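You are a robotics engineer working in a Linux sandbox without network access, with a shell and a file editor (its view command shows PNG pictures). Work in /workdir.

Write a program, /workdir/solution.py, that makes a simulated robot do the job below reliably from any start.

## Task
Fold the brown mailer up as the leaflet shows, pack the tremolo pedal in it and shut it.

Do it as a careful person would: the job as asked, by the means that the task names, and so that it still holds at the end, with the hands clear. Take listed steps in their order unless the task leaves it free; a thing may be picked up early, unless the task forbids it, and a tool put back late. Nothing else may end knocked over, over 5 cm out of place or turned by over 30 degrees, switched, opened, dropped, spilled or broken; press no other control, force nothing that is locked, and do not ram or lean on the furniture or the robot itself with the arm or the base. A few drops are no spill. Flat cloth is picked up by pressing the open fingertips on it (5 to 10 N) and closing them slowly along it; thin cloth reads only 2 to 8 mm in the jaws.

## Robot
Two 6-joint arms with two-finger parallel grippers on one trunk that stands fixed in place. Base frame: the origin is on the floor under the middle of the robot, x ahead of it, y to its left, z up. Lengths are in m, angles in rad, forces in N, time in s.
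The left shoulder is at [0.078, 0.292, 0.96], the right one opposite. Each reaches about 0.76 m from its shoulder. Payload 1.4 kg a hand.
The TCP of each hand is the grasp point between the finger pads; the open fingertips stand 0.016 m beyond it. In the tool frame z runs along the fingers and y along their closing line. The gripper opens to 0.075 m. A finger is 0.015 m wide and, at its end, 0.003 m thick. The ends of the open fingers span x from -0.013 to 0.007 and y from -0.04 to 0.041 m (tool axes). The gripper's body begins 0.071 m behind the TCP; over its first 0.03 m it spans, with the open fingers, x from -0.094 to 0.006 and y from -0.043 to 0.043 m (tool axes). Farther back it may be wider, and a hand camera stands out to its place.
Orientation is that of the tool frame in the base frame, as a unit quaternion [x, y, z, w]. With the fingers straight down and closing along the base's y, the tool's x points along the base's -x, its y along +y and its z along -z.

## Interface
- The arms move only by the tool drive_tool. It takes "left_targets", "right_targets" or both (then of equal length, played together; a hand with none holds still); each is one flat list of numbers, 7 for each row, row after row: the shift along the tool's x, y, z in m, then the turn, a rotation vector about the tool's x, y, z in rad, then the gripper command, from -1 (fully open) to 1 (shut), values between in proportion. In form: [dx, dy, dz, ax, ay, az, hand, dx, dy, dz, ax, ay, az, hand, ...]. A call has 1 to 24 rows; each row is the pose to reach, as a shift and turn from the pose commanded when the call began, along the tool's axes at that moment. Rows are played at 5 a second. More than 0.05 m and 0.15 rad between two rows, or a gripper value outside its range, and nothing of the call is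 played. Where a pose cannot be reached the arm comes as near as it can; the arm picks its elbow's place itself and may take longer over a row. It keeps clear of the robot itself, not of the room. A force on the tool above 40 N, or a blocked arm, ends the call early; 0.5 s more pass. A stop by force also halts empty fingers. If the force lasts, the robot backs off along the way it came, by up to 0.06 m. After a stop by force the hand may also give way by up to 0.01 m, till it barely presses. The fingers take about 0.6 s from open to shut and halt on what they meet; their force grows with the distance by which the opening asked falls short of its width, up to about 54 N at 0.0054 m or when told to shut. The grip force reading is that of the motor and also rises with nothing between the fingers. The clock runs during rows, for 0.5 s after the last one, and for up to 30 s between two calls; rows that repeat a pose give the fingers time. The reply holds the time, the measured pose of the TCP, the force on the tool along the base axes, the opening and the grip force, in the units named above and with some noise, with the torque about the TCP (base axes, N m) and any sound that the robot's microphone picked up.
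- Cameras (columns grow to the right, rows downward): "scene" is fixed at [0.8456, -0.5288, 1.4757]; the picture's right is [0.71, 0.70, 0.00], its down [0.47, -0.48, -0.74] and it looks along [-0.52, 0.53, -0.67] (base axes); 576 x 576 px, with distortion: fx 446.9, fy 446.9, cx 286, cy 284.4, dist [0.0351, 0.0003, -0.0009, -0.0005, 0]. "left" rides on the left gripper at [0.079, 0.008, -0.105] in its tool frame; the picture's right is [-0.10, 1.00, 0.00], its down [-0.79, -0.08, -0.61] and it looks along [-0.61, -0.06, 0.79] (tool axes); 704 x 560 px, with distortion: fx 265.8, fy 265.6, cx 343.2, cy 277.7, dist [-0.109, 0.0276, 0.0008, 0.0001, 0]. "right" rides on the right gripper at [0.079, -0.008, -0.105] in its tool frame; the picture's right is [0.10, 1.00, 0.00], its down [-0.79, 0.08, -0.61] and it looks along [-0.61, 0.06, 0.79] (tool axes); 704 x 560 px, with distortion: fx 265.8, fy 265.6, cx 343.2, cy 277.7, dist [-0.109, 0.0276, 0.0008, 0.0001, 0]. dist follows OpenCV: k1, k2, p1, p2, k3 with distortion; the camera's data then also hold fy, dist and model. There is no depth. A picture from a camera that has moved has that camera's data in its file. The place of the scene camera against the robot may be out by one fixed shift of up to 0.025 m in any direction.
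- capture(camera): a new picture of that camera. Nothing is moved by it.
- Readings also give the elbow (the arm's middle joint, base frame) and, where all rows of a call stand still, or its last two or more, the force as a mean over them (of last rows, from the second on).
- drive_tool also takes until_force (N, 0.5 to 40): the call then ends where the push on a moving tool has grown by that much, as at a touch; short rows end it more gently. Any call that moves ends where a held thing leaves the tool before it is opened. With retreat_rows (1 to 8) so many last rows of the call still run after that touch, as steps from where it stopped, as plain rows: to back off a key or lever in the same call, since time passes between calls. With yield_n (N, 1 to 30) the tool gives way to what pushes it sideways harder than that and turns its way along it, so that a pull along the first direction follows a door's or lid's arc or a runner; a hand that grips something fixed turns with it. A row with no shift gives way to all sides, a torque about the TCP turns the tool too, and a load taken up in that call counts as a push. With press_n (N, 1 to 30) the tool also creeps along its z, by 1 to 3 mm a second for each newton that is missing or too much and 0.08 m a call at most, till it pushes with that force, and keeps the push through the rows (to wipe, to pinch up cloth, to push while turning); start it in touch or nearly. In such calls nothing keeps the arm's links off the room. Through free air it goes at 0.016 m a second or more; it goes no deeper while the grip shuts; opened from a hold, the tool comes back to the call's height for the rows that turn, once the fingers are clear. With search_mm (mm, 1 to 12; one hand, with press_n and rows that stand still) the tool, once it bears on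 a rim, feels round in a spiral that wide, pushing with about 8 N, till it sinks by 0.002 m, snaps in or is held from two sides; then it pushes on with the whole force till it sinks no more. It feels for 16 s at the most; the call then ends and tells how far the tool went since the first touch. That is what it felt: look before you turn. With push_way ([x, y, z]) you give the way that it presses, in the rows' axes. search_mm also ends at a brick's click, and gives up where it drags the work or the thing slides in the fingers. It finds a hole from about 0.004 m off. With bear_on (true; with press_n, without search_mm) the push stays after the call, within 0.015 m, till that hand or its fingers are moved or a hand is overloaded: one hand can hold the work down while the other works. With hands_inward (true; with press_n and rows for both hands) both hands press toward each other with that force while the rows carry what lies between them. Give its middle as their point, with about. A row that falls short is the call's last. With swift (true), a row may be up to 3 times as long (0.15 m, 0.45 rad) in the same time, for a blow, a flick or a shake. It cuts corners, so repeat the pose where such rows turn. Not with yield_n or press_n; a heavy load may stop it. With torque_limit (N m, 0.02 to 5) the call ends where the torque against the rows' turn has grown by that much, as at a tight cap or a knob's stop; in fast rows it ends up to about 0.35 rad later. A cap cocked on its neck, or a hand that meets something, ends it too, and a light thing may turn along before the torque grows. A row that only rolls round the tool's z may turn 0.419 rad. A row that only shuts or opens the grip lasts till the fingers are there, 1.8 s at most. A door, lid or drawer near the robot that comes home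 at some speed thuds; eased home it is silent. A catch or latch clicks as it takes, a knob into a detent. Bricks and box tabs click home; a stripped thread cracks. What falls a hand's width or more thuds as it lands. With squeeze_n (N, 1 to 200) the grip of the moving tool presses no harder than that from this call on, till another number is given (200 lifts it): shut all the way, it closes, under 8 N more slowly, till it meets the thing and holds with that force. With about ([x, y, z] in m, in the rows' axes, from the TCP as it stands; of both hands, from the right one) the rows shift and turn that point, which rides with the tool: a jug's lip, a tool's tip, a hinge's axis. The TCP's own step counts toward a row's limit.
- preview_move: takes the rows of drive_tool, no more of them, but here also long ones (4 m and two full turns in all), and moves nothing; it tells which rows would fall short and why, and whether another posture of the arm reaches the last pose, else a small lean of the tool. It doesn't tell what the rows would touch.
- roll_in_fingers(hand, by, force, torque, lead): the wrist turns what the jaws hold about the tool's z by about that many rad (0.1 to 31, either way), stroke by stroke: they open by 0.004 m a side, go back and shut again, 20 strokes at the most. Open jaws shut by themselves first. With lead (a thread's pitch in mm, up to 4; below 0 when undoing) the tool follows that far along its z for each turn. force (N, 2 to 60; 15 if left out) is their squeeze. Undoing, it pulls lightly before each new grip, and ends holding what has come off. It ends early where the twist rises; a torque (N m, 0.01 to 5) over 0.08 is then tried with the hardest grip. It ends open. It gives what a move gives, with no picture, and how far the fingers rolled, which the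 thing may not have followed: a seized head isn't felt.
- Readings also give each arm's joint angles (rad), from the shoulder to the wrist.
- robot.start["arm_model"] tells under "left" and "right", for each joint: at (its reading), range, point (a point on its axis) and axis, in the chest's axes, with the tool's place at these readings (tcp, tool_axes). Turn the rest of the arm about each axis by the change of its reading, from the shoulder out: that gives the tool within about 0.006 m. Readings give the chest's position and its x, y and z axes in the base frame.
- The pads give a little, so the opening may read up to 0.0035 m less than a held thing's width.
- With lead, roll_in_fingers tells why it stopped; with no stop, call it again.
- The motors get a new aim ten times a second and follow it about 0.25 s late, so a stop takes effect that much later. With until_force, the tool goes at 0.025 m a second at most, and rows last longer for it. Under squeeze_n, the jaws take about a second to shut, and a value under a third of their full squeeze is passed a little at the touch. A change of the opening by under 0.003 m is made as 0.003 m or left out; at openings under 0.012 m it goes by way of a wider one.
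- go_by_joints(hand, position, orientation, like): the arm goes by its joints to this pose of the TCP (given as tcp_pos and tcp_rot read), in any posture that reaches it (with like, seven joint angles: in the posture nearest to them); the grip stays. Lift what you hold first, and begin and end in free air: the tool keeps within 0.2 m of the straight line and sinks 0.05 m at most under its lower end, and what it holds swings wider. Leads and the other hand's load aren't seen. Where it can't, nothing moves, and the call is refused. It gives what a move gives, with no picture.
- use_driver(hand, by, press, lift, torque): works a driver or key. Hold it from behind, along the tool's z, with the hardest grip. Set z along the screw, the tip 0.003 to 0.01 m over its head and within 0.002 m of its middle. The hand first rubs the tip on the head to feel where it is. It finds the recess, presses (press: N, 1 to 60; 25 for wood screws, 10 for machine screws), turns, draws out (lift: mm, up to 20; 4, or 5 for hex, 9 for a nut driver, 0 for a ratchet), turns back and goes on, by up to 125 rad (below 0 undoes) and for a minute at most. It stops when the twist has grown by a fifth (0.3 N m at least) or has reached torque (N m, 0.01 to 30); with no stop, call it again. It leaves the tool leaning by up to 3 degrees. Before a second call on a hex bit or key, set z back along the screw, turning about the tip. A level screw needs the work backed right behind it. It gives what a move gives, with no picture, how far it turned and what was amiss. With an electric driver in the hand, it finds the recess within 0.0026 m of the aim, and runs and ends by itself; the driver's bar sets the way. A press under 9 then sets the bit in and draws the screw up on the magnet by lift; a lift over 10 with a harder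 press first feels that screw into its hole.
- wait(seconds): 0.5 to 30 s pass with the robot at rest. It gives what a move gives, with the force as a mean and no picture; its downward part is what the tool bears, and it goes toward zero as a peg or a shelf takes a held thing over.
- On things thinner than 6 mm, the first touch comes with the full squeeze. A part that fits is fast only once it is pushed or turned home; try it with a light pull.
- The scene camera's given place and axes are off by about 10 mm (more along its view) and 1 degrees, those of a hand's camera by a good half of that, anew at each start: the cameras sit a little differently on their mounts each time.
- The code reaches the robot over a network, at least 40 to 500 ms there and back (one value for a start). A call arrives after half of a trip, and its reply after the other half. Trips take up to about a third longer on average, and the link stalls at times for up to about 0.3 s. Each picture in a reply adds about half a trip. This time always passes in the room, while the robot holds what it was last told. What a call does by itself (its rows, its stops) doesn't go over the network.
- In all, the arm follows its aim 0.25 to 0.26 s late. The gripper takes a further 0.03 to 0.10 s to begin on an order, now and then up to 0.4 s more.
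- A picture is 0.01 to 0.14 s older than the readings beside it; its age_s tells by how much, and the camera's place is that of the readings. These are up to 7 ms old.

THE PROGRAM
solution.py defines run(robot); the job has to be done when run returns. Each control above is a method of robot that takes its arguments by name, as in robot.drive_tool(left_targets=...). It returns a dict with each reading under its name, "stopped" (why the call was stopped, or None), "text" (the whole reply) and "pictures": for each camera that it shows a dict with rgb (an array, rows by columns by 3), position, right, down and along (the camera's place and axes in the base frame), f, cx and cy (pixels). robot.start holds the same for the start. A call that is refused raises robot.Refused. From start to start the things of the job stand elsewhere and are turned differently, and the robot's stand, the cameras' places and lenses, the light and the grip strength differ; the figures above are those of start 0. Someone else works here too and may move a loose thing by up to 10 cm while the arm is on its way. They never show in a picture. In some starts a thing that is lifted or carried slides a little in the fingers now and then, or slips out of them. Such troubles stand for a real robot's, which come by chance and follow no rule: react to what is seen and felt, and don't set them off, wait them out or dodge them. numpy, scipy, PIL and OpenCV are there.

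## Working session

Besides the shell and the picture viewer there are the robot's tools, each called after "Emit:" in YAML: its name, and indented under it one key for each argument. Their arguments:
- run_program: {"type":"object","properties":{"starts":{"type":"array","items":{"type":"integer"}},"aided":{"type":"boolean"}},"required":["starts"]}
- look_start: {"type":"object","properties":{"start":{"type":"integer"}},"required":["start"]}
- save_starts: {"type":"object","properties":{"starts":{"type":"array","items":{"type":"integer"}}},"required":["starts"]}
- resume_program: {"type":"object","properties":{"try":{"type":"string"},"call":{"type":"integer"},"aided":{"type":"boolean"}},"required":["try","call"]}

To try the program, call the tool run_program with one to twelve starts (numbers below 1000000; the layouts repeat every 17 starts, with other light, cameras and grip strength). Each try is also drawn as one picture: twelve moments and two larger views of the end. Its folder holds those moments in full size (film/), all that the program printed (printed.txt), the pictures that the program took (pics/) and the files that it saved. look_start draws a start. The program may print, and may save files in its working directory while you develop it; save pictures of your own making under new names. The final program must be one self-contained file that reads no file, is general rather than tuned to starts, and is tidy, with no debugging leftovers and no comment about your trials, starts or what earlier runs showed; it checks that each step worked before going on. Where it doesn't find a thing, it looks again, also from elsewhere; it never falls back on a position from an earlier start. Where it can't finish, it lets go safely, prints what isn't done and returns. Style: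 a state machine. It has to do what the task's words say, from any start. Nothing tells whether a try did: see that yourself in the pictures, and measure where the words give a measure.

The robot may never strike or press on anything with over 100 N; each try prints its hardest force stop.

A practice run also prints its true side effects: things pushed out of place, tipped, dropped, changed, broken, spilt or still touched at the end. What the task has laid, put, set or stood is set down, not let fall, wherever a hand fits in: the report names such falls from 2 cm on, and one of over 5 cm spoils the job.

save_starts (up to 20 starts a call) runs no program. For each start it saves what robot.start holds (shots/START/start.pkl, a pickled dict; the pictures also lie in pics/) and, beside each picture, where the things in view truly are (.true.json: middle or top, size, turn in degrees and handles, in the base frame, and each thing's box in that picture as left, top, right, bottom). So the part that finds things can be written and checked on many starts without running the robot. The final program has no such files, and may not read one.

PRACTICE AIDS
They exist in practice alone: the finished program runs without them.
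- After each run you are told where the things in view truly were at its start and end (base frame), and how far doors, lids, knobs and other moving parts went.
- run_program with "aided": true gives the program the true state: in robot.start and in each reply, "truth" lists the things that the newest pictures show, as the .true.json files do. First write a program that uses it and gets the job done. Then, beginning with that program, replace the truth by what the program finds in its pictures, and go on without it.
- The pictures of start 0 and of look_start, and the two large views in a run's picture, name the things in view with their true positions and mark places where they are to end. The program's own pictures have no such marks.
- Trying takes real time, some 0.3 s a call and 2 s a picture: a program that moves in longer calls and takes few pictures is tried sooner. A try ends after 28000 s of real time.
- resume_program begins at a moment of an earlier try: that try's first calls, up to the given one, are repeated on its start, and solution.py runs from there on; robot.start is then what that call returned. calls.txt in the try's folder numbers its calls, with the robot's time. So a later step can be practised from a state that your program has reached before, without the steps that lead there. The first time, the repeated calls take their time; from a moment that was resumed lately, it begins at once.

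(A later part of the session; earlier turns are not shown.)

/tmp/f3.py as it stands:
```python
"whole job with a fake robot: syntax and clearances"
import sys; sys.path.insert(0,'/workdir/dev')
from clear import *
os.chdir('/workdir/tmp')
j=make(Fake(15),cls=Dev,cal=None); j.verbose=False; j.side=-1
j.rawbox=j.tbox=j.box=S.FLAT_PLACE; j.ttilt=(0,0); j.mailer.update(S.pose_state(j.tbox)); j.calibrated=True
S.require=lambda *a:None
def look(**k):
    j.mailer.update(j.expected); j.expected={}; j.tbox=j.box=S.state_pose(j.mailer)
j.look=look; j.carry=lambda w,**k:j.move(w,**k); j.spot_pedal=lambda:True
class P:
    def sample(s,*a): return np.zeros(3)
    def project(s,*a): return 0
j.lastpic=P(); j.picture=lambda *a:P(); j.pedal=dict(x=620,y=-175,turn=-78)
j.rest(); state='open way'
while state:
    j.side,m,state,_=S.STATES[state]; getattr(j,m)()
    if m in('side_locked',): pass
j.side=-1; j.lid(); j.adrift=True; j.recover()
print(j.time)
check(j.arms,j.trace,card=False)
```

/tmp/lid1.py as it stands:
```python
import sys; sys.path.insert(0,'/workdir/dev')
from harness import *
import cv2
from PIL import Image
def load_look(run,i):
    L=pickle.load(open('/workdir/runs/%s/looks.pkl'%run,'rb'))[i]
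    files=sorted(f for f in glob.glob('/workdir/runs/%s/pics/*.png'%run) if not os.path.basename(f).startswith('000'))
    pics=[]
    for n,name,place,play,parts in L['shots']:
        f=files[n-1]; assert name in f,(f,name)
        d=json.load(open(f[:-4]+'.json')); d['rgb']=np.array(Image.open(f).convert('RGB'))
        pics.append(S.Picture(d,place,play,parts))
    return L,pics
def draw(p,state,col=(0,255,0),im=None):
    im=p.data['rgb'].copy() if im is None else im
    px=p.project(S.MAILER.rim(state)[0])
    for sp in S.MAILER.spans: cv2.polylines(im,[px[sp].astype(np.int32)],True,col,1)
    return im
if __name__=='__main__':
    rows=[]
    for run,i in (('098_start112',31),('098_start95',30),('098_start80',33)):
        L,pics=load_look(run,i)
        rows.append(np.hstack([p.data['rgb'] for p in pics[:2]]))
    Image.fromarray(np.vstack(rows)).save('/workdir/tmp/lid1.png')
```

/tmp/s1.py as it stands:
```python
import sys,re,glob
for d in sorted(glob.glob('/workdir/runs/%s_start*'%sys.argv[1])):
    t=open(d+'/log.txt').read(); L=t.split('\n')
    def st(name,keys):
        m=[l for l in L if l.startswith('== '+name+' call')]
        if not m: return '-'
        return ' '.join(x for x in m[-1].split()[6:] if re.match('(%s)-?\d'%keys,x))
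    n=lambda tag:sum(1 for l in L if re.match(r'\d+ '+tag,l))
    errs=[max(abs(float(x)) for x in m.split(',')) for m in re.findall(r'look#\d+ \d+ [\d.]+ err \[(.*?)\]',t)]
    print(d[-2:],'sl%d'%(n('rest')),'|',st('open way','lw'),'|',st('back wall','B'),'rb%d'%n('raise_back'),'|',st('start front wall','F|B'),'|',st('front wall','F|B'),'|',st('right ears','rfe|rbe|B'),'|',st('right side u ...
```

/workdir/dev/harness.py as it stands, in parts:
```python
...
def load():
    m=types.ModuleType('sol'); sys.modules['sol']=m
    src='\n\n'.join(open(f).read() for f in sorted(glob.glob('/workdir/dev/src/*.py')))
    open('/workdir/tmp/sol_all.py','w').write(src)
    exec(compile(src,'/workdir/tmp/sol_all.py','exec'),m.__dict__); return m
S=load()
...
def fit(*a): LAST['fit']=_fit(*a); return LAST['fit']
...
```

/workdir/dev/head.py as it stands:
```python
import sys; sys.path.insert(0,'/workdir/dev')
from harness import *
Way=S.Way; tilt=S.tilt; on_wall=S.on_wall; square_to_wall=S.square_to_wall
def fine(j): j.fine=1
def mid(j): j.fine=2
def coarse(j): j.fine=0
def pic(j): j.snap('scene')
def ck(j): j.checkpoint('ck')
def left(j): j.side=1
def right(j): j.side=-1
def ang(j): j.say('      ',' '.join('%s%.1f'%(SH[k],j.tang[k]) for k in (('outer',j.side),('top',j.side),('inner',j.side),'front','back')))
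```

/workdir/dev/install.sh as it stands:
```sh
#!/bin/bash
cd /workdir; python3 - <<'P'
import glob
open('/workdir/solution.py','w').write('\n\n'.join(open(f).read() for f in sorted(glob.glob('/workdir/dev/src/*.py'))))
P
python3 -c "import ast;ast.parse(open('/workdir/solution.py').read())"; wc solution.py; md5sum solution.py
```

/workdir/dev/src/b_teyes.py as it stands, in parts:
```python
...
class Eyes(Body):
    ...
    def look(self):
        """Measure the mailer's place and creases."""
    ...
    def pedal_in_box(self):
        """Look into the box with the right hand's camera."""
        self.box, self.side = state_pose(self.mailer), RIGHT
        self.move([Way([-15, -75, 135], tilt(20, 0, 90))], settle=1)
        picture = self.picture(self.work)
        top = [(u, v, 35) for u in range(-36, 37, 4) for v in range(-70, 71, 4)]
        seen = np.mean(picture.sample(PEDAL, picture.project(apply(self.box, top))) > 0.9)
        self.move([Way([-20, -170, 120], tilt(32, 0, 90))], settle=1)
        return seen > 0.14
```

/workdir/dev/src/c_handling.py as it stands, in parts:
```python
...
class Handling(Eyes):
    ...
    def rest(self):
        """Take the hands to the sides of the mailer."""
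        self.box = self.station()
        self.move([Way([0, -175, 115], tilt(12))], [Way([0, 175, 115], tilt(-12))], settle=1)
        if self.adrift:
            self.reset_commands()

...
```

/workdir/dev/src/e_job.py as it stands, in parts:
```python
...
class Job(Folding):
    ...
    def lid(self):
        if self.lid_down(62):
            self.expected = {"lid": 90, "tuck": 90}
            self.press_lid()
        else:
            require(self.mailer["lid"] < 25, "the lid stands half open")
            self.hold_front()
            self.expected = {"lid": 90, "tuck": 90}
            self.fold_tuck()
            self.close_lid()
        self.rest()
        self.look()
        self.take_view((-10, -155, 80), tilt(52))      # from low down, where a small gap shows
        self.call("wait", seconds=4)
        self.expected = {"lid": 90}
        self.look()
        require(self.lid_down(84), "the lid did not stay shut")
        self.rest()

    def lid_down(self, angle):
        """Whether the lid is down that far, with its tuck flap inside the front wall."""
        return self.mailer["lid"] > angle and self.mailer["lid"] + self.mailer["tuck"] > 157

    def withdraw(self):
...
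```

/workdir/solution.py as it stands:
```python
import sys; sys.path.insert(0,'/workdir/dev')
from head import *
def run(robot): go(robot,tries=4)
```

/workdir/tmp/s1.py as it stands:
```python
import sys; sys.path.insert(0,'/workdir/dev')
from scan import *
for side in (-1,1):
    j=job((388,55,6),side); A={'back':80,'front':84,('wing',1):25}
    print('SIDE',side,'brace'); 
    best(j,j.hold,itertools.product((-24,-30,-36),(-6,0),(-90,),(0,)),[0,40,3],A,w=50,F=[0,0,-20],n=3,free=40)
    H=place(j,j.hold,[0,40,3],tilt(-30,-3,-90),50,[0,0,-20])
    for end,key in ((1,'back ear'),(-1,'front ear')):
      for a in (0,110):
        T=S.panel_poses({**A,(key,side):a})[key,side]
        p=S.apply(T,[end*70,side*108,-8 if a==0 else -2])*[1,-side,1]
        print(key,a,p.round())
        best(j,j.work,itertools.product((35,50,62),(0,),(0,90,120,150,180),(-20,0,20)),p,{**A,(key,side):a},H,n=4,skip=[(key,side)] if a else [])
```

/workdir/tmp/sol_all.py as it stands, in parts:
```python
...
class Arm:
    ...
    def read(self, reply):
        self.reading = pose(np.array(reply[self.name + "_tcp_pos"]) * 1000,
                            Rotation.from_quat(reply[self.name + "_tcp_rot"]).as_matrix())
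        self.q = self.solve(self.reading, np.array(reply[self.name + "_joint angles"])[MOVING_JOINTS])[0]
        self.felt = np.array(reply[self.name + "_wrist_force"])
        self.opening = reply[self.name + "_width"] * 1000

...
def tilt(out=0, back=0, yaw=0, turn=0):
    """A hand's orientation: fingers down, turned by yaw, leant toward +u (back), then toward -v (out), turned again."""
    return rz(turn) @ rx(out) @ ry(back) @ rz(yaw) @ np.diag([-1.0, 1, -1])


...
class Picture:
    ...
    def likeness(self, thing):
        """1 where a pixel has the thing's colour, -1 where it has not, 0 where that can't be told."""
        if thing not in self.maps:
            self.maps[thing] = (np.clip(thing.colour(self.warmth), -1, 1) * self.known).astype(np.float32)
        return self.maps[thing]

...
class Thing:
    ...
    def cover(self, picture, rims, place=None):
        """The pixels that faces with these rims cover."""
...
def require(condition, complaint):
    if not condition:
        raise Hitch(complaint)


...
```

View /workdir/tmp/lid1.png

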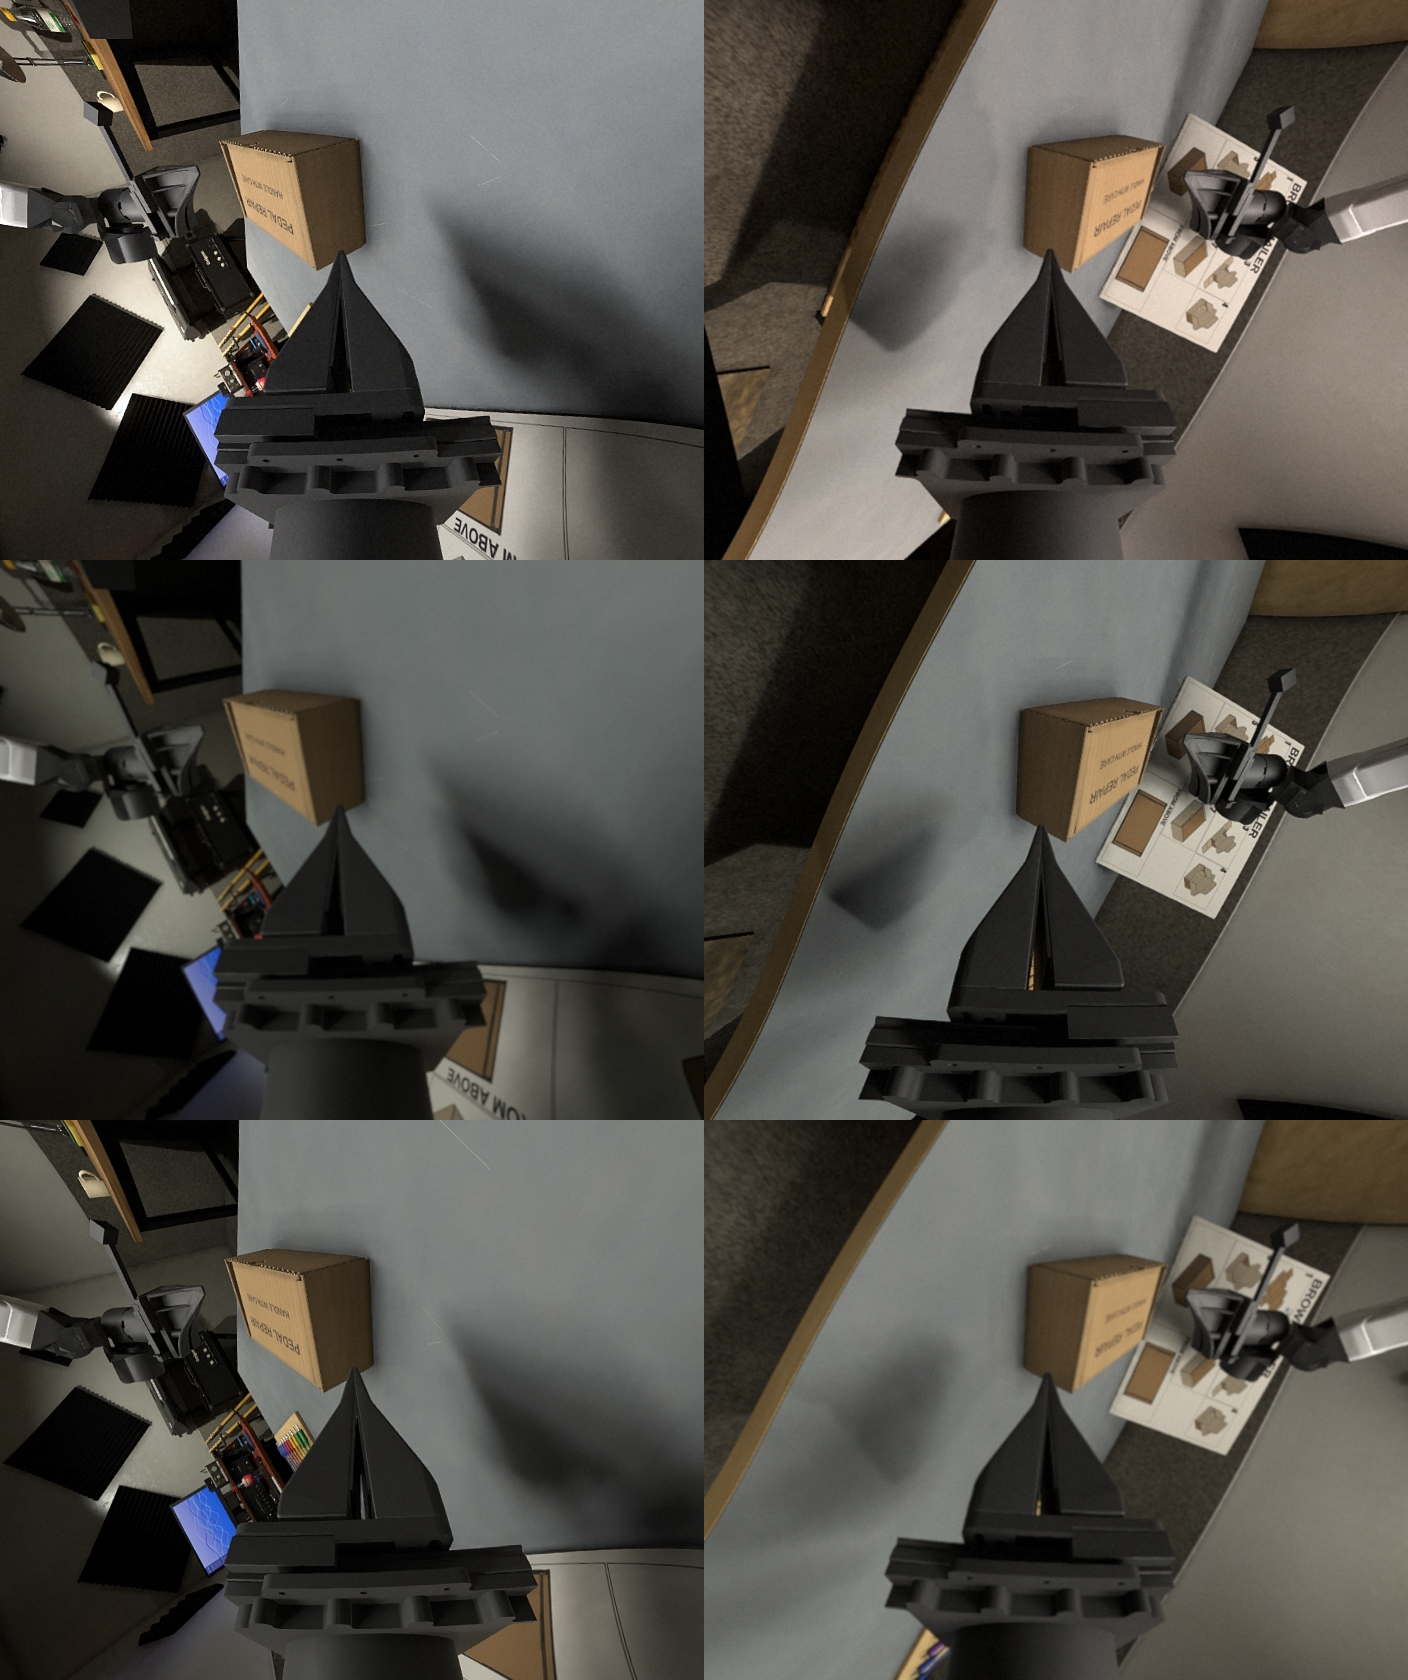

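```bash
cd /workdir; cat > /tmp/lid2.py <<'E'
import sys; sys.path.insert(0,'/tmp')
from lid1 import *
def gape(pics,state,angle,refit=True):
    shut={**state,'lid':90,'tuck':90}; places=[p.place for p in pics]
    if refit:
        s=S.fit(pics,S.MAILER,shut,S.PLACE_SPREAD); shut,places=s.state,s.places
    out=[]
    for p,pl in zip(pics,places):
        c=[S.MAILER.cover(p,S.MAILER.rim({**shut,'lid':a})[:1],pl) for a in (90,angle)]
        extra=c[1]>cv2.dilate(c[0],np.ones((5,5),np.uint8))
        out.append((p.likeness(S.MAILER)[extra].mean(),extra.sum()))
    return out
def synth(p,state,angle):
    import copy; q=copy.copy(p); q.maps=dict(p.maps); m=p.likeness(S.MAILER).copy()
    c=S.MAILER.cover(p,S.MAILER.rim({**state,'lid':angle,'tuck':180-angle-2})[:1])>0
    m[c]=p.known[c]*0.9; q.maps[S.MAILER]=m; return q
for d in sorted(glob.glob('/workdir/runs/09[78]_*')):
    run=os.path.basename(d); Ls=pickle.load(open(d+'/looks.pkl','rb'))
    for i,L in enumerate(Ls):
        if L['tag']=='lid' and L['expected']=={'lid':90}:
            L,pics=load_look(run,i); pics=pics[:2]
            tr={**L['before'],**{k:L['truth'][k] for k in ('x','y','turn')}}
            f=lambda o:' '.join('%5.2f'%a for a,b in o)
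            print(run,i,'shut raw',f(gape(pics,L['before'],82,False)),'| fit',f(gape(pics,L['before'],82)),'| n',[b for a,b in gape(pics,L['before'],82,False)],
                  '| synth',*[str(a)+': '+f(gape([synth(p,tr,a) for p in pics],L['before'],82)) for a in (87,85,82,70)])
E
python3 /tmp/lid2.py
```

```text
097_start64 28 shut raw  0.22 -0.91 | fit  0.16 -0.91 | n [np.int64(183), np.int64(159)] | synth 87:  0.15 -0.93 85:  0.26 -0.63 82:  0.80  0.51 70:  0.75  0.53
097_start65 33 shut raw  0.07 -0.51 | fit  0.00 -0.50 | n [np.int64(175), np.int64(172)] | synth 87: -0.05 -0.50 85:  0.04 -0.37 82:  0.61  0.59 70:  0.68  0.64
097_start67 31 shut raw -0.00 -0.39 | fit  0.04 -0.38 | n [np.int64(195), np.int64(176)] | synth 87: -0.03 -0.38 85:  0.11 -0.03 82:  0.66  0.85 70:  0.72  0.68
097_start70 32 shut raw -0.94 -0.99 | fit -0.95 -0.98 | n [np.int64(166), np.int64(192)] | synth 87: -0.97 -1.00 85: -0.75 -0.59 82:  0.60  0.60 70:  0.53  0.55
097_start71 31 shut raw -0.19 -0.89 | fit -0.06 -0.90 | n [np.int64(157), np.int64(172)] | synth 87: -0.23 -0.88 85: -0.10 -0.35 82:  0.59  0.84 70:  0.68  0.60
097_start72 29 shut raw -0.01 -0.44 | fit  0.04 -0.42 | n [np.int64(192), np.int64(186)] | synth 87: -0.07 -0.44 85:  0.07 -0.13 82:  0.64  0.83 70:  0.74  0.63
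097_start73 29 shut raw -0.94 -1.00 | fit -0.96 -0.99 | n [np.int64(191), np.int64(174)] | synth 87: -0.98 -0.99 85: -0.64 -0.56 82:  0.50  0.72 70:  0.53  0.56
097_start74 31 shut raw -0.73 -0.97 | fit -0.98 -0.96 | n [np.int64(195), np.int64(173)] | synth 87: -0.98 -0.98 85: -0.87 -0.76 82:  0.20  0.31 70:  0.45  0.45
097_start75 32 shut raw  0.05 -0.84 | fit -0.02 -0.84 | n [np.int64(171), np.int64(158)] | synth 87: -0.11 -0.82 85: -0.05 -0.55 82:  0.50  0.77 70:  0.62  0.56
097_start77 29 shut raw  0.01 -0.88 | fit  0.04 -0.89 | n [np.int64(216), np.int64(163)] | synth 87: -0.06 -0.85 85:  0.08 -0.36 82:  0.64  0.77 70:  0.71  0.57
097_start78 43 shut raw -0.03 -0.54 | fit -0.03 -0.53 | n [np.int64(181), np.int64(195)] | synth 87: -0.07 -0.53 85:  0.06 -0.22 82:  0.67  0.65 70:  0.72  0.64
097_start79 29 shut raw  0.09 -0.95 | fit  0.08 -0.94 | n [np.int64(185), np.int64(190)] | synth 87:  0.01 -0.97 85:  0.21 -0.67 82:  0.79  0.64 70:  0.76  0.59
098_start100 27 shut raw  0.12 -0.76 | fit  0.09 -0.79 | n [np.int64(150), np.int64(174)] | synth 87:  0.01 -0.80 85:  0.06 -0.54 82:  0.49  0.57 70:  0.58  0.56
098_start112 31 shut raw  0.40 -0.50 | fit  0.38 -0.49 | n [np.int64(180), np.int64(165)] | synth 87:  0.31 -0.48 85:  0.40 -0.21 82:  0.77  0.76 70:  0.79  0.62
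098_start80 33 shut raw -0.03 -0.44 | fit -0.08 -0.43 | n [np.int64(188), np.int64(183)] | synth 87: -0.10 -0.42 85: -0.05 -0.13 82:  0.50  0.72 70:  0.69  0.63
098_start84 33 shut raw -0.05 -0.42 | fit -0.12 -0.41 | n [np.int64(215), np.int64(159)] | synth 87: -0.19 -0.43 85: -0.14 -0.14 82:  0.58  0.81 70:  0.72  0.68
098_start85 29 shut raw  0.07 -0.86 | fit  0.09 -0.86 | n [np.int64(162), np.int64(169)] | synth 87:  0.03 -0.88 85:  0.15 -0.49 82:  0.72  0.71 70:  0.75  0.55
098_start86 31 shut raw  0.08 -0.95 | fit  0.19 -0.95 | n [np.int64(225), np.int64(168)] | synth 87: -0.03 -0.95 85: -0.03 -0.68 82:  0.15  0.40 70:  0.29  0.49
098_start87 34 shut raw -0.92 -0.99 | fit -0.97 -0.97 | n [np.int64(185), np.int64(157)] | synth 87: -0.98 -0.99 85: -0.83 -0.70 82:  0.43  0.55 70:  0.59  0.50
098_start88 30 shut raw -0.15 -0.76 | fit -0.06 -0.77 | n [np.int64(175), np.int64(184)] | synth 87: -0.14 -0.68 85:  0.13 -0.19 82:  0.76  0.88 70:  0.70  0.61
098_start90 31 shut raw -0.92 -0.99 | fit -0.95 -0.98 | n [np.int64(179), np.int64(177)] | synth 87: -0.96 -1.00 85: -0.67 -0.58 82:  0.59  0.66 70:  0.58  0.56
098_start91 35 shut raw -0.80 -0.95 | fit -0.92 -0.96 | n [np.int64(202), np.int64(171)] | synth 87: -0.91 -0.98 85: -0.82 -0.75 82:  0.25  0.39 70:  0.54  0.52
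098_start93 28 shut raw  0.08 -0.55 | fit  0.06 -0.54 | n [np.int64(201), np.int64(163)] | synth 87:  0.03 -0.58 85:  0.19 -0.40 82:  0.71  0.66 70:  0.72  0.54
098_start95 30 shut raw  0.28 -0.45 | fit  0.30 -0.46 | n [np.int64(175), np.int64(185)] | synth 87:  0.26 -0.45 85:  0.34 -0.16 82:  0.83  0.76 70:  0.79  0.66
098_start95 33 shut raw  0.28 -0.45 | fit  0.26 -0.45 | n [np.int64(166), np.int64(186)] | synth 87:  0.26 -0.45 85:  0.33 -0.18 82:  0.77  0.72 70:  0.80  0.65
098_start95 36 shut raw  0.30 -0.43 | fit  0.32 -0.44 | n [np.int64(174), np.int64(195)] | synth 87:  0.28 -0.43 85:  0.34 -0.09 82:  0.78  0.76 70:  0.80  0.62
098_start95 39 shut raw  0.28 -0.43 | fit  0.30 -0.42 | n [np.int64(173), np.int64(188)] | synth 87:  0.25 -0.42 85:  0.32 -0.15 82:  0.77  0.72 70:  0.78  0.65
```

```bash
cd /workdir; cp -r dev/src dev/src_old7; cat > /tmp/e99.py <<'E'
import sys; sys.path.insert(0,'/tmp')
def sub(f,a,b):
    f='/workdir/dev/src/'+f; s=open(f).read(); assert s.count(a)==1,(f,a,s.count(a)); open(f,'w').write(s.replace(a,b))
sub('e_job.py','''        if self.lid_down(62):''','''        if self.lid_down():''')
sub('e_job.py','''        self.take_view((-10, -155, 80), tilt(52))      # from low down, where a small gap shows
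        self.call("wait", seconds=4)
        self.expected = {"lid": 90}
        self.look()
        require(self.lid_down(84), "the lid did not stay shut")
        self.rest()

    def lid_down(self, angle):
        """Whether the lid is down that far, with its tuck flap inside the front wall."""
        return self.mailer["lid"] > angle and self.mailer["lid"] + self.mailer["tuck"] > 157
''','''        require(self.lid_down() and not self.lid_ajar(), "the lid did not stay shut")
        self.rest()

    def lid_down(self):
        """Whether the lid is most of the way down, with its tuck flap inside the front wall."""
        return self.mailer["lid"] > 62 and self.mailer["lid"] + self.mailer["tuck"] > 157
''')
sub('b_teyes.py','''        return seen > 0.14
''','''        return seen > 0.14

    def lid_ajar(self):
        """Whether card shows just above the shut box. Both hands must see it: brown things may stand behind it."""
        self.take_view((-10, -155, 80), tilt(52))
        self.call("wait", seconds=4)
        rims = [MAILER.rim({**self.mailer, "lid": angle, "tuck": 90})[:1] for angle in (90, 82)]
        seen = []
        for picture in map(self.picture, self.arms.values()):
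            shut, ajar = (MAILER.cover(picture, rim) for rim in rims)
            seen.append(picture.likeness(MAILER)[ajar > cv2.dilate(shut, np.ones((5, 5), np.uint8))].sum())
        return min(seen) > 0
''')
E
python3 /tmp/e99.py
cat > /tmp/lid3.py <<'E'
import sys; sys.path.insert(0,'/tmp')
from lid1 import *
import copy
def synth(p,state,angle):
    q=copy.copy(p); q.maps=dict(p.maps); m=p.likeness(S.MAILER).copy()
    c=S.MAILER.cover(p,S.MAILER.rim({**state,'lid':angle,'tuck':180-angle-2})[:1])>0
    m[c]=p.known[c]*0.9; q.maps[S.MAILER]=m; return q
class F(S.Job):
    def __init__(s,state,pics): s.mailer=state; s.arms={1:pics[0],-1:pics[1]}
    def take_view(s,*a): pass
    def call(s,*a,**k): pass
    def picture(s,p): return p
R=[]
for d in sorted(glob.glob('/workdir/runs/09[78]_*')):
    run=os.path.basename(d); Ls=pickle.load(open(d+'/looks.pkl','rb'))
    for i,L in enumerate(Ls):
        if L['tag']=='lid' and L['expected']=={'lid':90}:
            L,pics=load_look(run,i); tr={**L['before'],**{k:L['truth'][k] for k in ('x','y','turn')}}
            f=F(L['before'],pics)
            R.append([f.lid_down(),f.lid_ajar()]+[F(L['before'],[synth(p,tr,a) for p in pics[:2]]).lid_ajar() for a in (87,85,83,80,65)])
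print(len(R),np.sum(R,0))
E
python3 /tmp/lid3.py; python3 /tmp/f3.py | head -3; sed -n 1,124p dev/src/c_handling.py
```

```text
27 [27  0  0  8 27 27 27]
# ---------------------------------------------------------------- moving the pedal and the flat blank

GRIP = np.array([0, 0, 19])     # of the fingertips, in the pedal's frame
PACKING_LEANS = (32, 40, 22, 12)


def slant(R):
    """The way up and back along the fingers, for each mm of height."""
    return np.r_[-R[:2, 2] / max(-R[2, 2], 0.95), 1]


def in_the_way(pedal):
    """Whether the pedal lies where the mailer is folded."""
    corners = apply(state_pose(pedal), [(x, y, 0) for x in (-22, 22) for y in (-47, 47)])
    return corners[:, 0].min() < 555 or corners[:, 1].max() > -90


class Handling(Eyes):
    """Takes and sets down the pedal, and slides the flat blank."""

    def __init__(self, robot):
        super().__init__(robot)
        self.taken_from = None      # the pedal's frame and the hand's lean in it, while it is held

    def rest(self):
        """Take the hands to the sides of the mailer."""
        self.box = self.station()
        self.move([Way([0, -175, 115], tilt(12))], [Way([0, 175, 115], tilt(-12))], settle=1)
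        if self.adrift:
            self.reset_commands()

    def choose_grasp(self):
        """The pedal's frame, either way round, with the hand's lean along it and across it that suits the arm best."""
        def merit(grasp):
            frame, along, across = grasp
            R = tilt(along, across, 90)
            room = min(self.arms[RIGHT].room_at(frame @ pose(GRIP + height * slant(R), R)) for height in (0, 70))
            return min(room, 12) - 0.4 * abs(across) - 0.05 * abs(along - 32) - 3 * (along not in PACKING_LEANS)

        return max(((state_pose(self.pedal) @ pose(R=rz(flip)), along, across) for flip in (0, 180)
                    for along in (*PACKING_LEANS, 48, 0) for across in (0, -10, 10, -18, 18)), key=merit)

    def take_pedal(self):
        """Pick the pedal up by its long sides; tells whether it is held in a way that suits the box."""
        self.side = RIGHT
        for _ in range(4):
            self.box, along, across = self.choose_grasp()
            R, seen = tilt(along, across, 90), state_pose(self.pedal)
            self.move([Way(GRIP + 70 * slant(R), R, 72)], settle=1)
            if not self.spot_pedal():
                raise Hitch("the pedal is no longer where it was seen")
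            if near(seen, state_pose(self.pedal), 12, 12):
                break
        else:
            raise Hitch("the pedal does not lie still")
        self.box = state_pose(self.pedal) @ inverse(seen) @ self.box
        self.move([Way(GRIP + 45 * slant(R), R)])
        self.move([Way(GRIP)], step=6, until_force=15)
        self.move([Way(width=0), Way(), Way()])
        self.taken_from = self.box, along
        self.carry([Way(GRIP + [0, 0, 18], force=[0, 0, 1.5])], step=10)
        return along in PACKING_LEANS and not across

    def carry(self, ways, **options):
        self.move(ways, carrying=True, **options)
        if not 38 < self.work.opening < 49:
            self.taken_from = None
            raise Hitch("the pedal is not in the hand")

    def put_pedal(self, frame, along):
        self.box, R = frame, tilt(along, 0, 90)
        self.carry([Way(GRIP + [0, 0, 18], R)], step=18)
        self.carry([Way(GRIP, force=[0, 0, -1])], step=6, settle=1)
        self.taken_from, self.pedal = None, pose_state(frame)
        self.move([Way(width=68, force=[0, 0, 0]), Way(), Way(), Way(GRIP + 70 * slant(R))], step=15)

    def park_pedal(self, picture):
        """Set the held pedal on bare table beside the work, with its length toward the right shoulder."""
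        footprint = [(x, y, 0) for x in range(-45, 46, 10) for y in range(-60, 61, 10)]

        def cost(frame):
            pixels = picture.project(apply(frame, footprint))
            taken = (picture.sample(MAILER, pixels) > -0.5) & (picture.sample(PEDAL, pixels) < 0)
            return 600 * taken.mean() + np.hypot(frame[0, 3] - 620, frame[1, 3] + 175)

        frame = min((flat_pose(x, y, -78) for x in (610, 620, 630) for y in range(-205, -124, 10)), key=cost)
        self.put_pedal(frame, max(self.taken_from[1], 32))

    def slide_blank(self):
        """Press on the flat blank with both hands, and slide it toward the place where it is folded."""
        start = self.box
        shift, turn = (FLAT_PLACE - start)[:2, 3], heading(inverse(start) @ FLAT_PLACE)
        part = 1 if abs(turn) < 45 else 0.5
        count = int(part * (np.linalg.norm(shift) + 3 * abs(turn)) / 25) + 2
        path = [flat_pose(*(start[:2, 3] + t * shift), heading(start) + t * turn) for t in np.linspace(0, part, count)]

        def options(side):
            """Tracks of points to press on, with the hand's lean and the room that the arm has."""
            for u, v in ((25, 115), (30, 162), (25, 50), (75, 100), (150, 50)):
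                track = np.array([apply(inverse(TABLE) @ frame, [u, side * v, CARD]) for frame in path])
                x, y, _ = track.T
                space = min(x.min() - 220, 520 - x.max(), 800 - (x + y).max()) / 3
                for R in (tilt(-side * 8, 0, -side * 70), tilt(-side * 22, -12, -side * 90)):
                    yield track, R, min(space, *(self.arms[side].room_at(TABLE @ pose(p, R))
                                                 for p in (track[0] + [0, 0, 70], track[count // 2], track[-1])))

        def merit(pair):
            (right, _, right_room), (left, _, left_room) = pair
            return (min(right_room, 20) + min(left_room, 20) + min((left - right)[:, 1].min() - 180, 0) / 3
                    + np.linalg.norm(left[0] - right[0]) / 100)

        tracks, leans, _ = zip(*max(product(options(RIGHT), options(LEFT)), key=merit))
        self.box, self.side, self.mailer = TABLE, RIGHT, {**self.mailer, **pose_state(path[-1])}
        arms, press = (self.work, self.hold), np.array([0, 0, -11])
        self.move(*[[Way(track[0] + [0, 0, 45], R, 0)] for track, R in zip(tracks, leans)])
        self.move(*[[Way(track[0] + [0, 0, 6]), Way(track[0], force=0.6 * press)] for track in tracks], step=15, settle=1)
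        tracks = [track - [0, 0, arm.lag()[2]] for track, arm in zip(tracks, arms)]
        drags = [2 * (track[1] - track[0]) / max(np.linalg.norm(track[1] - track[0]), 4) for track in tracks]
        for k in (0, 0, *range(1, count), -1, -1):
            self.move(*[[Way(track[k], force=press + drag * bool(k))] for track, drag in zip(tracks, drags)],
                      step=12, settle=1)
            tracks = [track - [0, 0, 2 * (arm.felt[2] < 6.5)] for track, arm in zip(tracks, arms)]
            drags = [np.clip(drag + 0.2 * arm.lag(), [-6, -6, 0], [6, 6, 0]) for drag, arm in zip(drags, arms)]
        self.move(*[[Way(force=0.7 * press), Way(force=[0, 0, 0]), Way(track[-1] + [0, 0, 70])] for track in tracks], step=15)Traceback (most recent call last):
  File "/tmp/f3.py", line 17, in <module>
    j.side,m,state,_=S.STATES[state]; getattr(j,m)()
                                      ~~~~~~~~~~~~^^
  File "/workdir/tmp/sol_all.py", line 1507, in lid
    require(self.lid_down() and not self.lid_ajar(), "the lid did not stay shut")
                                    ~~~~~~~~~~~~~^^
  File "/workdir/tmp/sol_all.py", line 844, in lid_ajar
    shut, ajar = (MAILER.cover(picture, rim) for rim in rims)
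    ^^^^^^^^^^
  File "/workdir/tmp/sol_all.py", line 844, in <genexpr>
    shut, ajar = (MAILER.cover(picture, rim) for rim in rims)
                  ~~~~~~~~~~~~^^^^^^^^^^^^^^
  File "/workdir/tmp/sol_all.py", line 505, in cover
    mask = np.zeros(picture.known.shape, np.uint8)
                    ^^^^^^^^^^^^^
AttributeError: 'P' object has no attribute 'known'
```

```bash
cd /workdir; cat /tmp/s2.py; python3 /tmp/s1.py 098 | cut -c1-200 | head -60; for r in runs/098_*; do grep -h "forearm\|leant" $r/printed.txt $r/log.txt | head -2; done
```

```text
import sys,re,glob
for d in sorted(glob.glob('/workdir/runs/%s*'%sys.argv[1])):
    n=None; log=open(d+'/log.txt').read().split('\n')
    for l in open(d+'/texts.txt'):
        m=re.match(r'(\d+) ',l)
        if m: n=int(m[1])
        if 'leant' in l:
            k=[x for x in log if re.match(r'\d+ ',x) and int(x.split()[0])>=n]
            print(d[-11:],n,l.strip()[-40:],'|',k[0][:150] if k else '')
00 sl7 | lw22 | B89 rb5 | F46 B75 | F87 B73 | rfe93 rbe95 B69 | rt48 ro30 | lfe94 lbe169 | lo31 lt48 | seat13 | rw90 lw91 | T40 | err 2.6 g 52
12 sl14 | lw24 | B87 rb5 | B72 F48 | B73 F88 | B67 rbe92 rfe93 | ro27 rt47 ri5 | lbe167 lfe93 | lo22 lt32 li29 | seat15 | lw90 rw90 | T40 | err 2.2 g 58
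80 sl13 | lw20 | B88 rb5 | B74 F49 | B73 F88 | B68 rbe94 rfe93 | ro26 rt46 ri7 | lbe166 lfe93 | lo23 lt34 li29 | seat14 | rw90 lw90 | T40 | err 2.6 g 50
84 sl13 | lw22 | B87 rb5 | B71 F49 | B73 F87 | B68 rbe92 rfe93 | ro26 ri7 rt46 | lbe168 lfe93 | lo24 lt36 li20 | seat25 | lw90 rw90 | T40 | err 3.4 g 58
85 sl9 | lw23 | B87 rb5 | B70 F51 | B72 F87 | B67 rbe93 rfe93 | ro27 ri3 rt48 | lbe168 lfe93 | lo25 lt40 li14 | seat15 | lw90 rw90 | T40 | err 3.6 g 54
86 sl11 | lw21 | B89 rb5 | F49 B76 | F88 B72 | rfe94 rbe95 B69 | rt48 ro28 ri3 | lfe94 lbe168 | lt48 li4 lo28 | seat14 | lw90 rw90 | T41 | err 4.1 g 51
87 sl14 | lw25 | B87 rb5 | F50 B71 | F87 B72 | rfe94 B68 rbe94 | ro27 rt48 ri3 | lfe93 lbe168 | lo25 lt35 li21 | seat14 | rw90 lw91 | T40 | err 1.6 g 58
88 sl10 | lw25 | B87 rb5 | B74 F51 | B73 F88 | B67 rbe94 rfe93 | ro31 rt44 ri4 | lbe168 lfe94 | lo29 lt47 li3 | seat18 | rw90 lw90 | T40 | err 2.3 g 50
90 sl11 | lw27 | B87 rb5 | F51 B72 | F88 B73 | rfe94 B67 rbe95 | ro29 rt48 ri2 | lfe94 lbe168 | lo27 lt50 | seat13 | rw90 lw90 | T40 | err 3.4 g 52
91 sl13 | lw21 | B87 rb5 | F50 B71 | F88 B72 | rfe94 B67 rbe95 | ro27 rt50 | lfe95 lbe168 | lo26 lt48 li5 | seat15 | lw90 rw90 | T40 | err 3.7 g 60
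93 sl8 | lw21 | B88 rb5 | B71 F52 | B73 F88 | rfe93 B68 rbe93 | ri2 rt47 ro29 | lbe96 lfe93 | lo22 lt34 li28 | seat36 | lw90 rw90 | T40 | err 3.2 g 59
95 sl16 | lw22 | B88 rb5 | B72 F52 | B73 F87 | B67 rbe97 rfe94 | ro30 rt48 | lbe168 lfe93 | lo30 lt48 | seat14 | rw90 lw90 | T40 | err 2.3 g 58
/tmp/s1.py:7: SyntaxWarning: invalid escape sequence '\d'
  return ' '.join(x for x in m[-1].split()[6:] if re.match('(%s)-?\d'%keys,x))
```

```bash
cd /workdir; dev/install.sh; cp solution.py tmp/solution_099.py; python3 -c "import solution; print('ok')"; python3 -m pyflakes solution.py 2>&1 | head; grep -n "open(\|pickle\|truth\|print(" solution.py
```

```text
 1584  9401 78822 solution.py
e565a86c8c99dd3aa061960dde2e4b9e  solution.py
ok
python3.13: No module named pyflakes
1578:            print(f"{state}: {hitch}")
1581:                print("Not done:", ", ".join(list(STATES)[list(STATES).index(state):]))
1584:    print("The mailer is folded, packed and shut.")
```

Emit:
run_program:
  starts: [120,121,122,123,124,125,126,127,128,129,130,131]

```text
start 120: the program ran to its end; ended at 869 s after 402 calls; force stops 0; side effects: none; picture: runs/099_start120/film.png
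truly, at the start (base frame, m): brown mailer middle [0.377, 0.016, 0.741], turned -55.0 degrees; tremolo pedal middle [0.612, -0.065, 0.756], turned 121.0 degrees; brown mailer inside top [0.38, 0.018, 0.743], turned -55.0 degrees; brown mailer right front ear middle [0.374, -0.109, 0.741], turned to -0.0 degrees (shut 90.0, open 0.0); brown mailer left front ear middle [0.259, 0.055, 0.741], turned to -0.0 degrees (shut 90.0, open 0.0); brown mailer left outer wall middle [0.313, 0.108, 0.741], turned to -0.0 degrees (shut 90.0, open 0.0); brown mailer left wall top middle [0.294, 0.135, 0.741], turned to -0.0 degrees (shut 90.0, open 0.0); brown mailer front wall middle [0.315, -0.027, 0.741], turned to 0.0 degrees (shut 90.0, open 0.0); brown mailer left inner wall middle [0.276, 0.16, 0.741], turned to -0.0 degrees (shut 90.0, open 0.0); brown mailer right outer wall middle [0.441, -0.077, 0.741], turned to -0.0 degrees (shut 90.0, open 0.0); brown mailer right wall top middle [0.46, -0.103, 0.741], turned to -0.0 degrees (shut 90.0, open 0.0); brown mailer left back ear middle [0.38, 0.14, 0.741], turned to 0.0 degrees (shut 90.0, open 0.0); brown mailer right inner wall middle [0.478, -0.129, 0.741], turned to -0.0 degrees (shut 90.0, open 0.0); brown mailer back wall middle [0.439, 0.059, 0.741], turned to -0.0 degrees (shut 90.0, open 0.0); brown mailer left lid wing middle [0.446, 0.177, 0.741], turned to 0.0 degrees (shut 90.0, open 0.0); brown mailer right back ear middle [0.495, -0.024, 0.741], turned to 0.0 degrees (shut 90.0, open 0.0)
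truly, at the end (base frame, m): brown mailer left wall top middle [0.437, 0.102, 0.8], turned to 81.3 degrees (shut 90.0, open 0.0); brown mailer right wall top middle [0.428, -0.058, 0.8], turned to 81.2 degrees (shut 90.0, open 0.0); brown mailer left outer wall middle [0.437, 0.105, 0.771], turned to 89.6 degrees (shut 90.0, open 0.0); brown mailer right outer wall middle [0.428, -0.061, 0.771], turned to 89.6 degrees (shut 90.0, open 0.0); brown mailer left inner wall middle [0.437, 0.098, 0.772], turned to 97.9 degrees (shut 90.0, open 0.0); brown mailer right inner wall middle [0.428, -0.054, 0.772], turned to 98.0 degrees (shut 90.0, open 0.0); brown mailer right lid wing middle [0.43, -0.05, 0.777], turned to 90.3 degrees (shut 90.0, open 0.0); brown mailer lid middle [0.433, 0.022, 0.797], turned to 91.4 degrees (shut 90.0, open 0.0); brown mailer tuck flap middle [0.389, 0.025, 0.77], turned to 88.2 degrees (shut 90.0, open 0.0); brown mailer back wall middle [0.478, 0.019, 0.771], turned to 91.3 degrees (shut 90.0, open 0.0); brown mailer front wall middle [0.386, 0.025, 0.77], turned to 89.1 degrees (shut 90.0, open 0.0); mailer leaflet middle [0.736, 0.276, 0.873], turned -55.0 degrees; green mini plug middle [0.761, -0.133, 0.754], turned -45.0 degrees; green mini plug middle [0.786, -0.158, 0.754], turned -45.0 degrees; yellow mini plug middle [0.81, -0.182, 0.754], turned -45.0 degrees; yellow mini plug middle [0.836, -0.208, 0.754], turned -45.0 degrees
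truly, parts that move: brown mailer right front ear turns from 90 (shut) to 0 (open) degrees: -0 at the start, -38.3 to 162.9 on the way, 89.4 at the end; brown mailer left front ear turns from 90 (shut) to 0 (open) degrees: -0 at the start, -38.3 to 162.1 on the way, 89.4 at the end; brown mailer left outer wall turns from 90 (shut) to 0 (open) degrees: -0 at the start, -0.2 to 90.4 on the way, 89.6 at the end; brown mailer left wall top turns from 90 (shut) to 0 (open) degrees: -0 at the start, -0.5 to 96.6 on the way, 81.3 at the end; brown mailer front wall turns from 90 (shut) to 0 (open) degrees: 0 at the start, 0 to 149.3 on the way, 89.1 at the end; brown mailer left inner wall turns from 90 (shut) to 0 (open) degrees: -0 at the start, -0 to 111.6 on the way, 97.9 at the end; brown mailer right outer wall turns from 90 (shut) to 0 (open) degrees: -0 at the start, -0.1 to 90.5 on the way, 89.6 at the end; brown mailer right wall top turns from 90 (shut) to 0 (open) degrees: -0 at the start, -0.4 to 98.6 on the way, 81.2 at the end
The mailer is folded, packed and shut.

start 121: the program ran to its end; ended at 1180 s after 568 calls; force stops 0; side effects: pedal box lid is still touched; pedal box flap is still touched; picture: runs/099_start121/film.png
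truly, at the start (base frame, m): brown mailer middle [0.364, 0.123, 0.741], turned -122.0 degrees; tremolo pedal middle [0.457, -0.13, 0.756], turned 81.0 degrees; brown mailer inside top [0.367, 0.12, 0.743], turned -122.0 degrees; brown mailer left front ear middle [0.354, 0.246, 0.741], turned to -0.0 degrees (shut 90.0, open 0.0); brown mailer front wall middle [0.3, 0.162, 0.741], turned to 0.0 degrees (shut 90.0, open 0.0); brown mailer left outer wall middle [0.423, 0.218, 0.741], turned to -0.0 degrees (shut 90.0, open 0.0); brown mailer left wall top middle [0.44, 0.246, 0.741], turned to -0.0 degrees (shut 90.0, open 0.0); brown mailer left inner wall middle [0.457, 0.272, 0.741], turned to -0.0 degrees (shut 90.0, open 0.0); brown mailer left back ear middle [0.48, 0.168, 0.741], turned to 0.0 degrees (shut 90.0, open 0.0); brown mailer back wall middle [0.428, 0.083, 0.741], turned to -0.0 degrees (shut 90.0, open 0.0); brown mailer right front ear middle [0.248, 0.077, 0.741], turned to -0.0 degrees (shut 90.0, open 0.0); brown mailer right outer wall middle [0.304, 0.027, 0.741], turned to -0.0 degrees (shut 90.0, open 0.0); brown mailer right back ear middle [0.374, -0.001, 0.741], turned to 0.0 degrees (shut 90.0, open 0.0); brown mailer right wall top middle [0.287, 0.0, 0.741], turned to -0.0 degrees (shut 90.0, open 0.0); brown mailer left lid wing middle [0.54, 0.123, 0.741], turned to 0.0 degrees (shut 90.0, open 0.0); brown mailer lid middle [0.491, 0.044, 0.741], turned to -0.0 degrees (shut 90.0, open 0.0)
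truly, at the end (base frame, m): brown mailer middle [0.406, 0.023, 0.741], turned -92.0 degrees; tremolo pedal middle [0.403, 0.019, 0.759], turned 85.0 degrees; brown mailer inside top [0.41, 0.022, 0.743], turned -92.0 degrees; brown mailer tuck flap middle [0.395, 0.023, 0.863], turned to 109.1 degrees (shut 90.0, open 0.0); brown mailer right lid wing middle [0.412, -0.05, 0.831], turned to 90.1 degrees (shut 90.0, open 0.0); brown mailer lid middle [0.433, 0.022, 0.84], turned to 24.2 degrees (shut 90.0, open 0.0); brown mailer front wall middle [0.359, 0.024, 0.77], turned to 89.4 degrees (shut 90.0, open 0.0); brown mailer right wall top middle [0.404, -0.058, 0.8], turned to 81.2 degrees (shut 90.0, open 0.0); tremolo rate knob middle [0.401, -0.007, 0.78], turned to 140.0 degrees (shut 0.0, open 270.0); tremolo footswitch middle [0.404, 0.047, 0.781], slid to -0.0 (shut 0.0, open 0.003); brown mailer left front ear middle [0.382, 0.103, 0.769], turned to 89.4 degrees (shut 90.0, open 0.0); brown mailer right inner wall middle [0.404, -0.054, 0.772], turned to 98.0 degrees (shut 90.0, open 0.0); brown mailer left lid wing middle [0.416, 0.094, 0.831], turned to 90.0 degrees (shut 90.0, open 0.0); brown mailer right outer wall middle [0.404, -0.061, 0.771], turned to 89.6 degrees (shut 90.0, open 0.0); brown mailer left wall top middle [0.408, 0.103, 0.799], turned to 94.9 degrees (shut 90.0, open 0.0); brown mailer left inner wall middle [0.408, 0.099, 0.771], turned to 84.4 degrees (shut 90.0, open 0.0)
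truly, parts that move: brown mailer left front ear turns from 90 (shut) to 0 (open) degrees: -0 at the start, -32.1 to 162.7 on the way, 89.4 at the end; brown mailer front wall turns from 90 (shut) to 0 (open) degrees: 0 at the start, 0 to 147.9 on the way, 89.4 at the end; brown mailer left outer wall turns from 90 (shut) to 0 (open) degrees: -0 at the start, -0.1 to 90.5 on the way, 89.5 at the end; brown mailer left wall top turns from 90 (shut) to 0 (open) degrees: -0 at the start, -0.8 to 98.6 on the way, 94.9 at the end; brown mailer left inner wall turns from 90 (shut) to 0 (open) degrees: -0 at the start, -0 to 102.1 on the way, 84.4 at the end; brown mailer left back ear turns from 90 (shut) to 0 (open) degrees: 0 at the start, -34.2 to 168.1 on the way, 89.4 at the end; brown mailer back wall turns from 90 (shut) to 0 (open) degrees: -0 at the start, -0 to 148.3 on the way, 90.2 at the end; brown mailer right front ear turns from 90 (shut) to 0 (open) degrees: -0 at the start, -32.1 to 162.6 on the way, 89.4 at the end
place blank: the blank would not slide into place
lid: the lid does not follow
lid: left hand out of reach, approached as far as the arm can: row 17 (row 17: the arm would meet the robot's body; short by 0.002 m and 0.07 rad)
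Not done: lid

start 122: the program ran to its end; ended at 786 s after 367 calls; force stops 0; side effects: none; picture: runs/099_start122/film.png
truly, at the start (base frame, m): brown mailer middle [0.25, 0.148, 0.741], turned -33.0 degrees; tremolo pedal middle [0.524, -0.053, 0.756], turned -23.0 degrees; brown mailer inside top [0.252, 0.151, 0.743], turned -33.0 degrees; brown mailer lid middle [0.33, 0.273, 0.741], turned to -0.0 degrees (shut 90.0, open 0.0); brown mailer tuck flap middle [0.368, 0.332, 0.741], turned to -0.0 degrees (shut 90.0, open 0.0); brown mailer left lid wing middle [0.252, 0.323, 0.741], turned to 0.0 degrees (shut 90.0, open 0.0); brown mailer back wall middle [0.29, 0.211, 0.741], turned to -0.0 degrees (shut 90.0, open 0.0); brown mailer left back ear middle [0.205, 0.264, 0.741], turned to 0.0 degrees (shut 90.0, open 0.0); brown mailer right lid wing middle [0.408, 0.223, 0.741], turned to 0.0 degrees (shut 90.0, open 0.0); brown mailer right back ear middle [0.374, 0.156, 0.741], turned to 0.0 degrees (shut 90.0, open 0.0); brown mailer left outer wall middle [0.155, 0.208, 0.741], turned to -0.0 degrees (shut 90.0, open 0.0); brown mailer left wall top middle [0.128, 0.226, 0.741], turned to -0.0 degrees (shut 90.0, open 0.0); brown mailer right outer wall middle [0.344, 0.087, 0.741], turned to -0.0 degrees (shut 90.0, open 0.0); brown mailer left inner wall middle [0.101, 0.243, 0.741], turned to -0.0 degrees (shut 90.0, open 0.0); brown mailer right wall top middle [0.372, 0.069, 0.741], turned to -0.0 degrees (shut 90.0, open 0.0); brown mailer front wall middle [0.209, 0.084, 0.741], turned to 0.0 degrees (shut 90.0, open 0.0)
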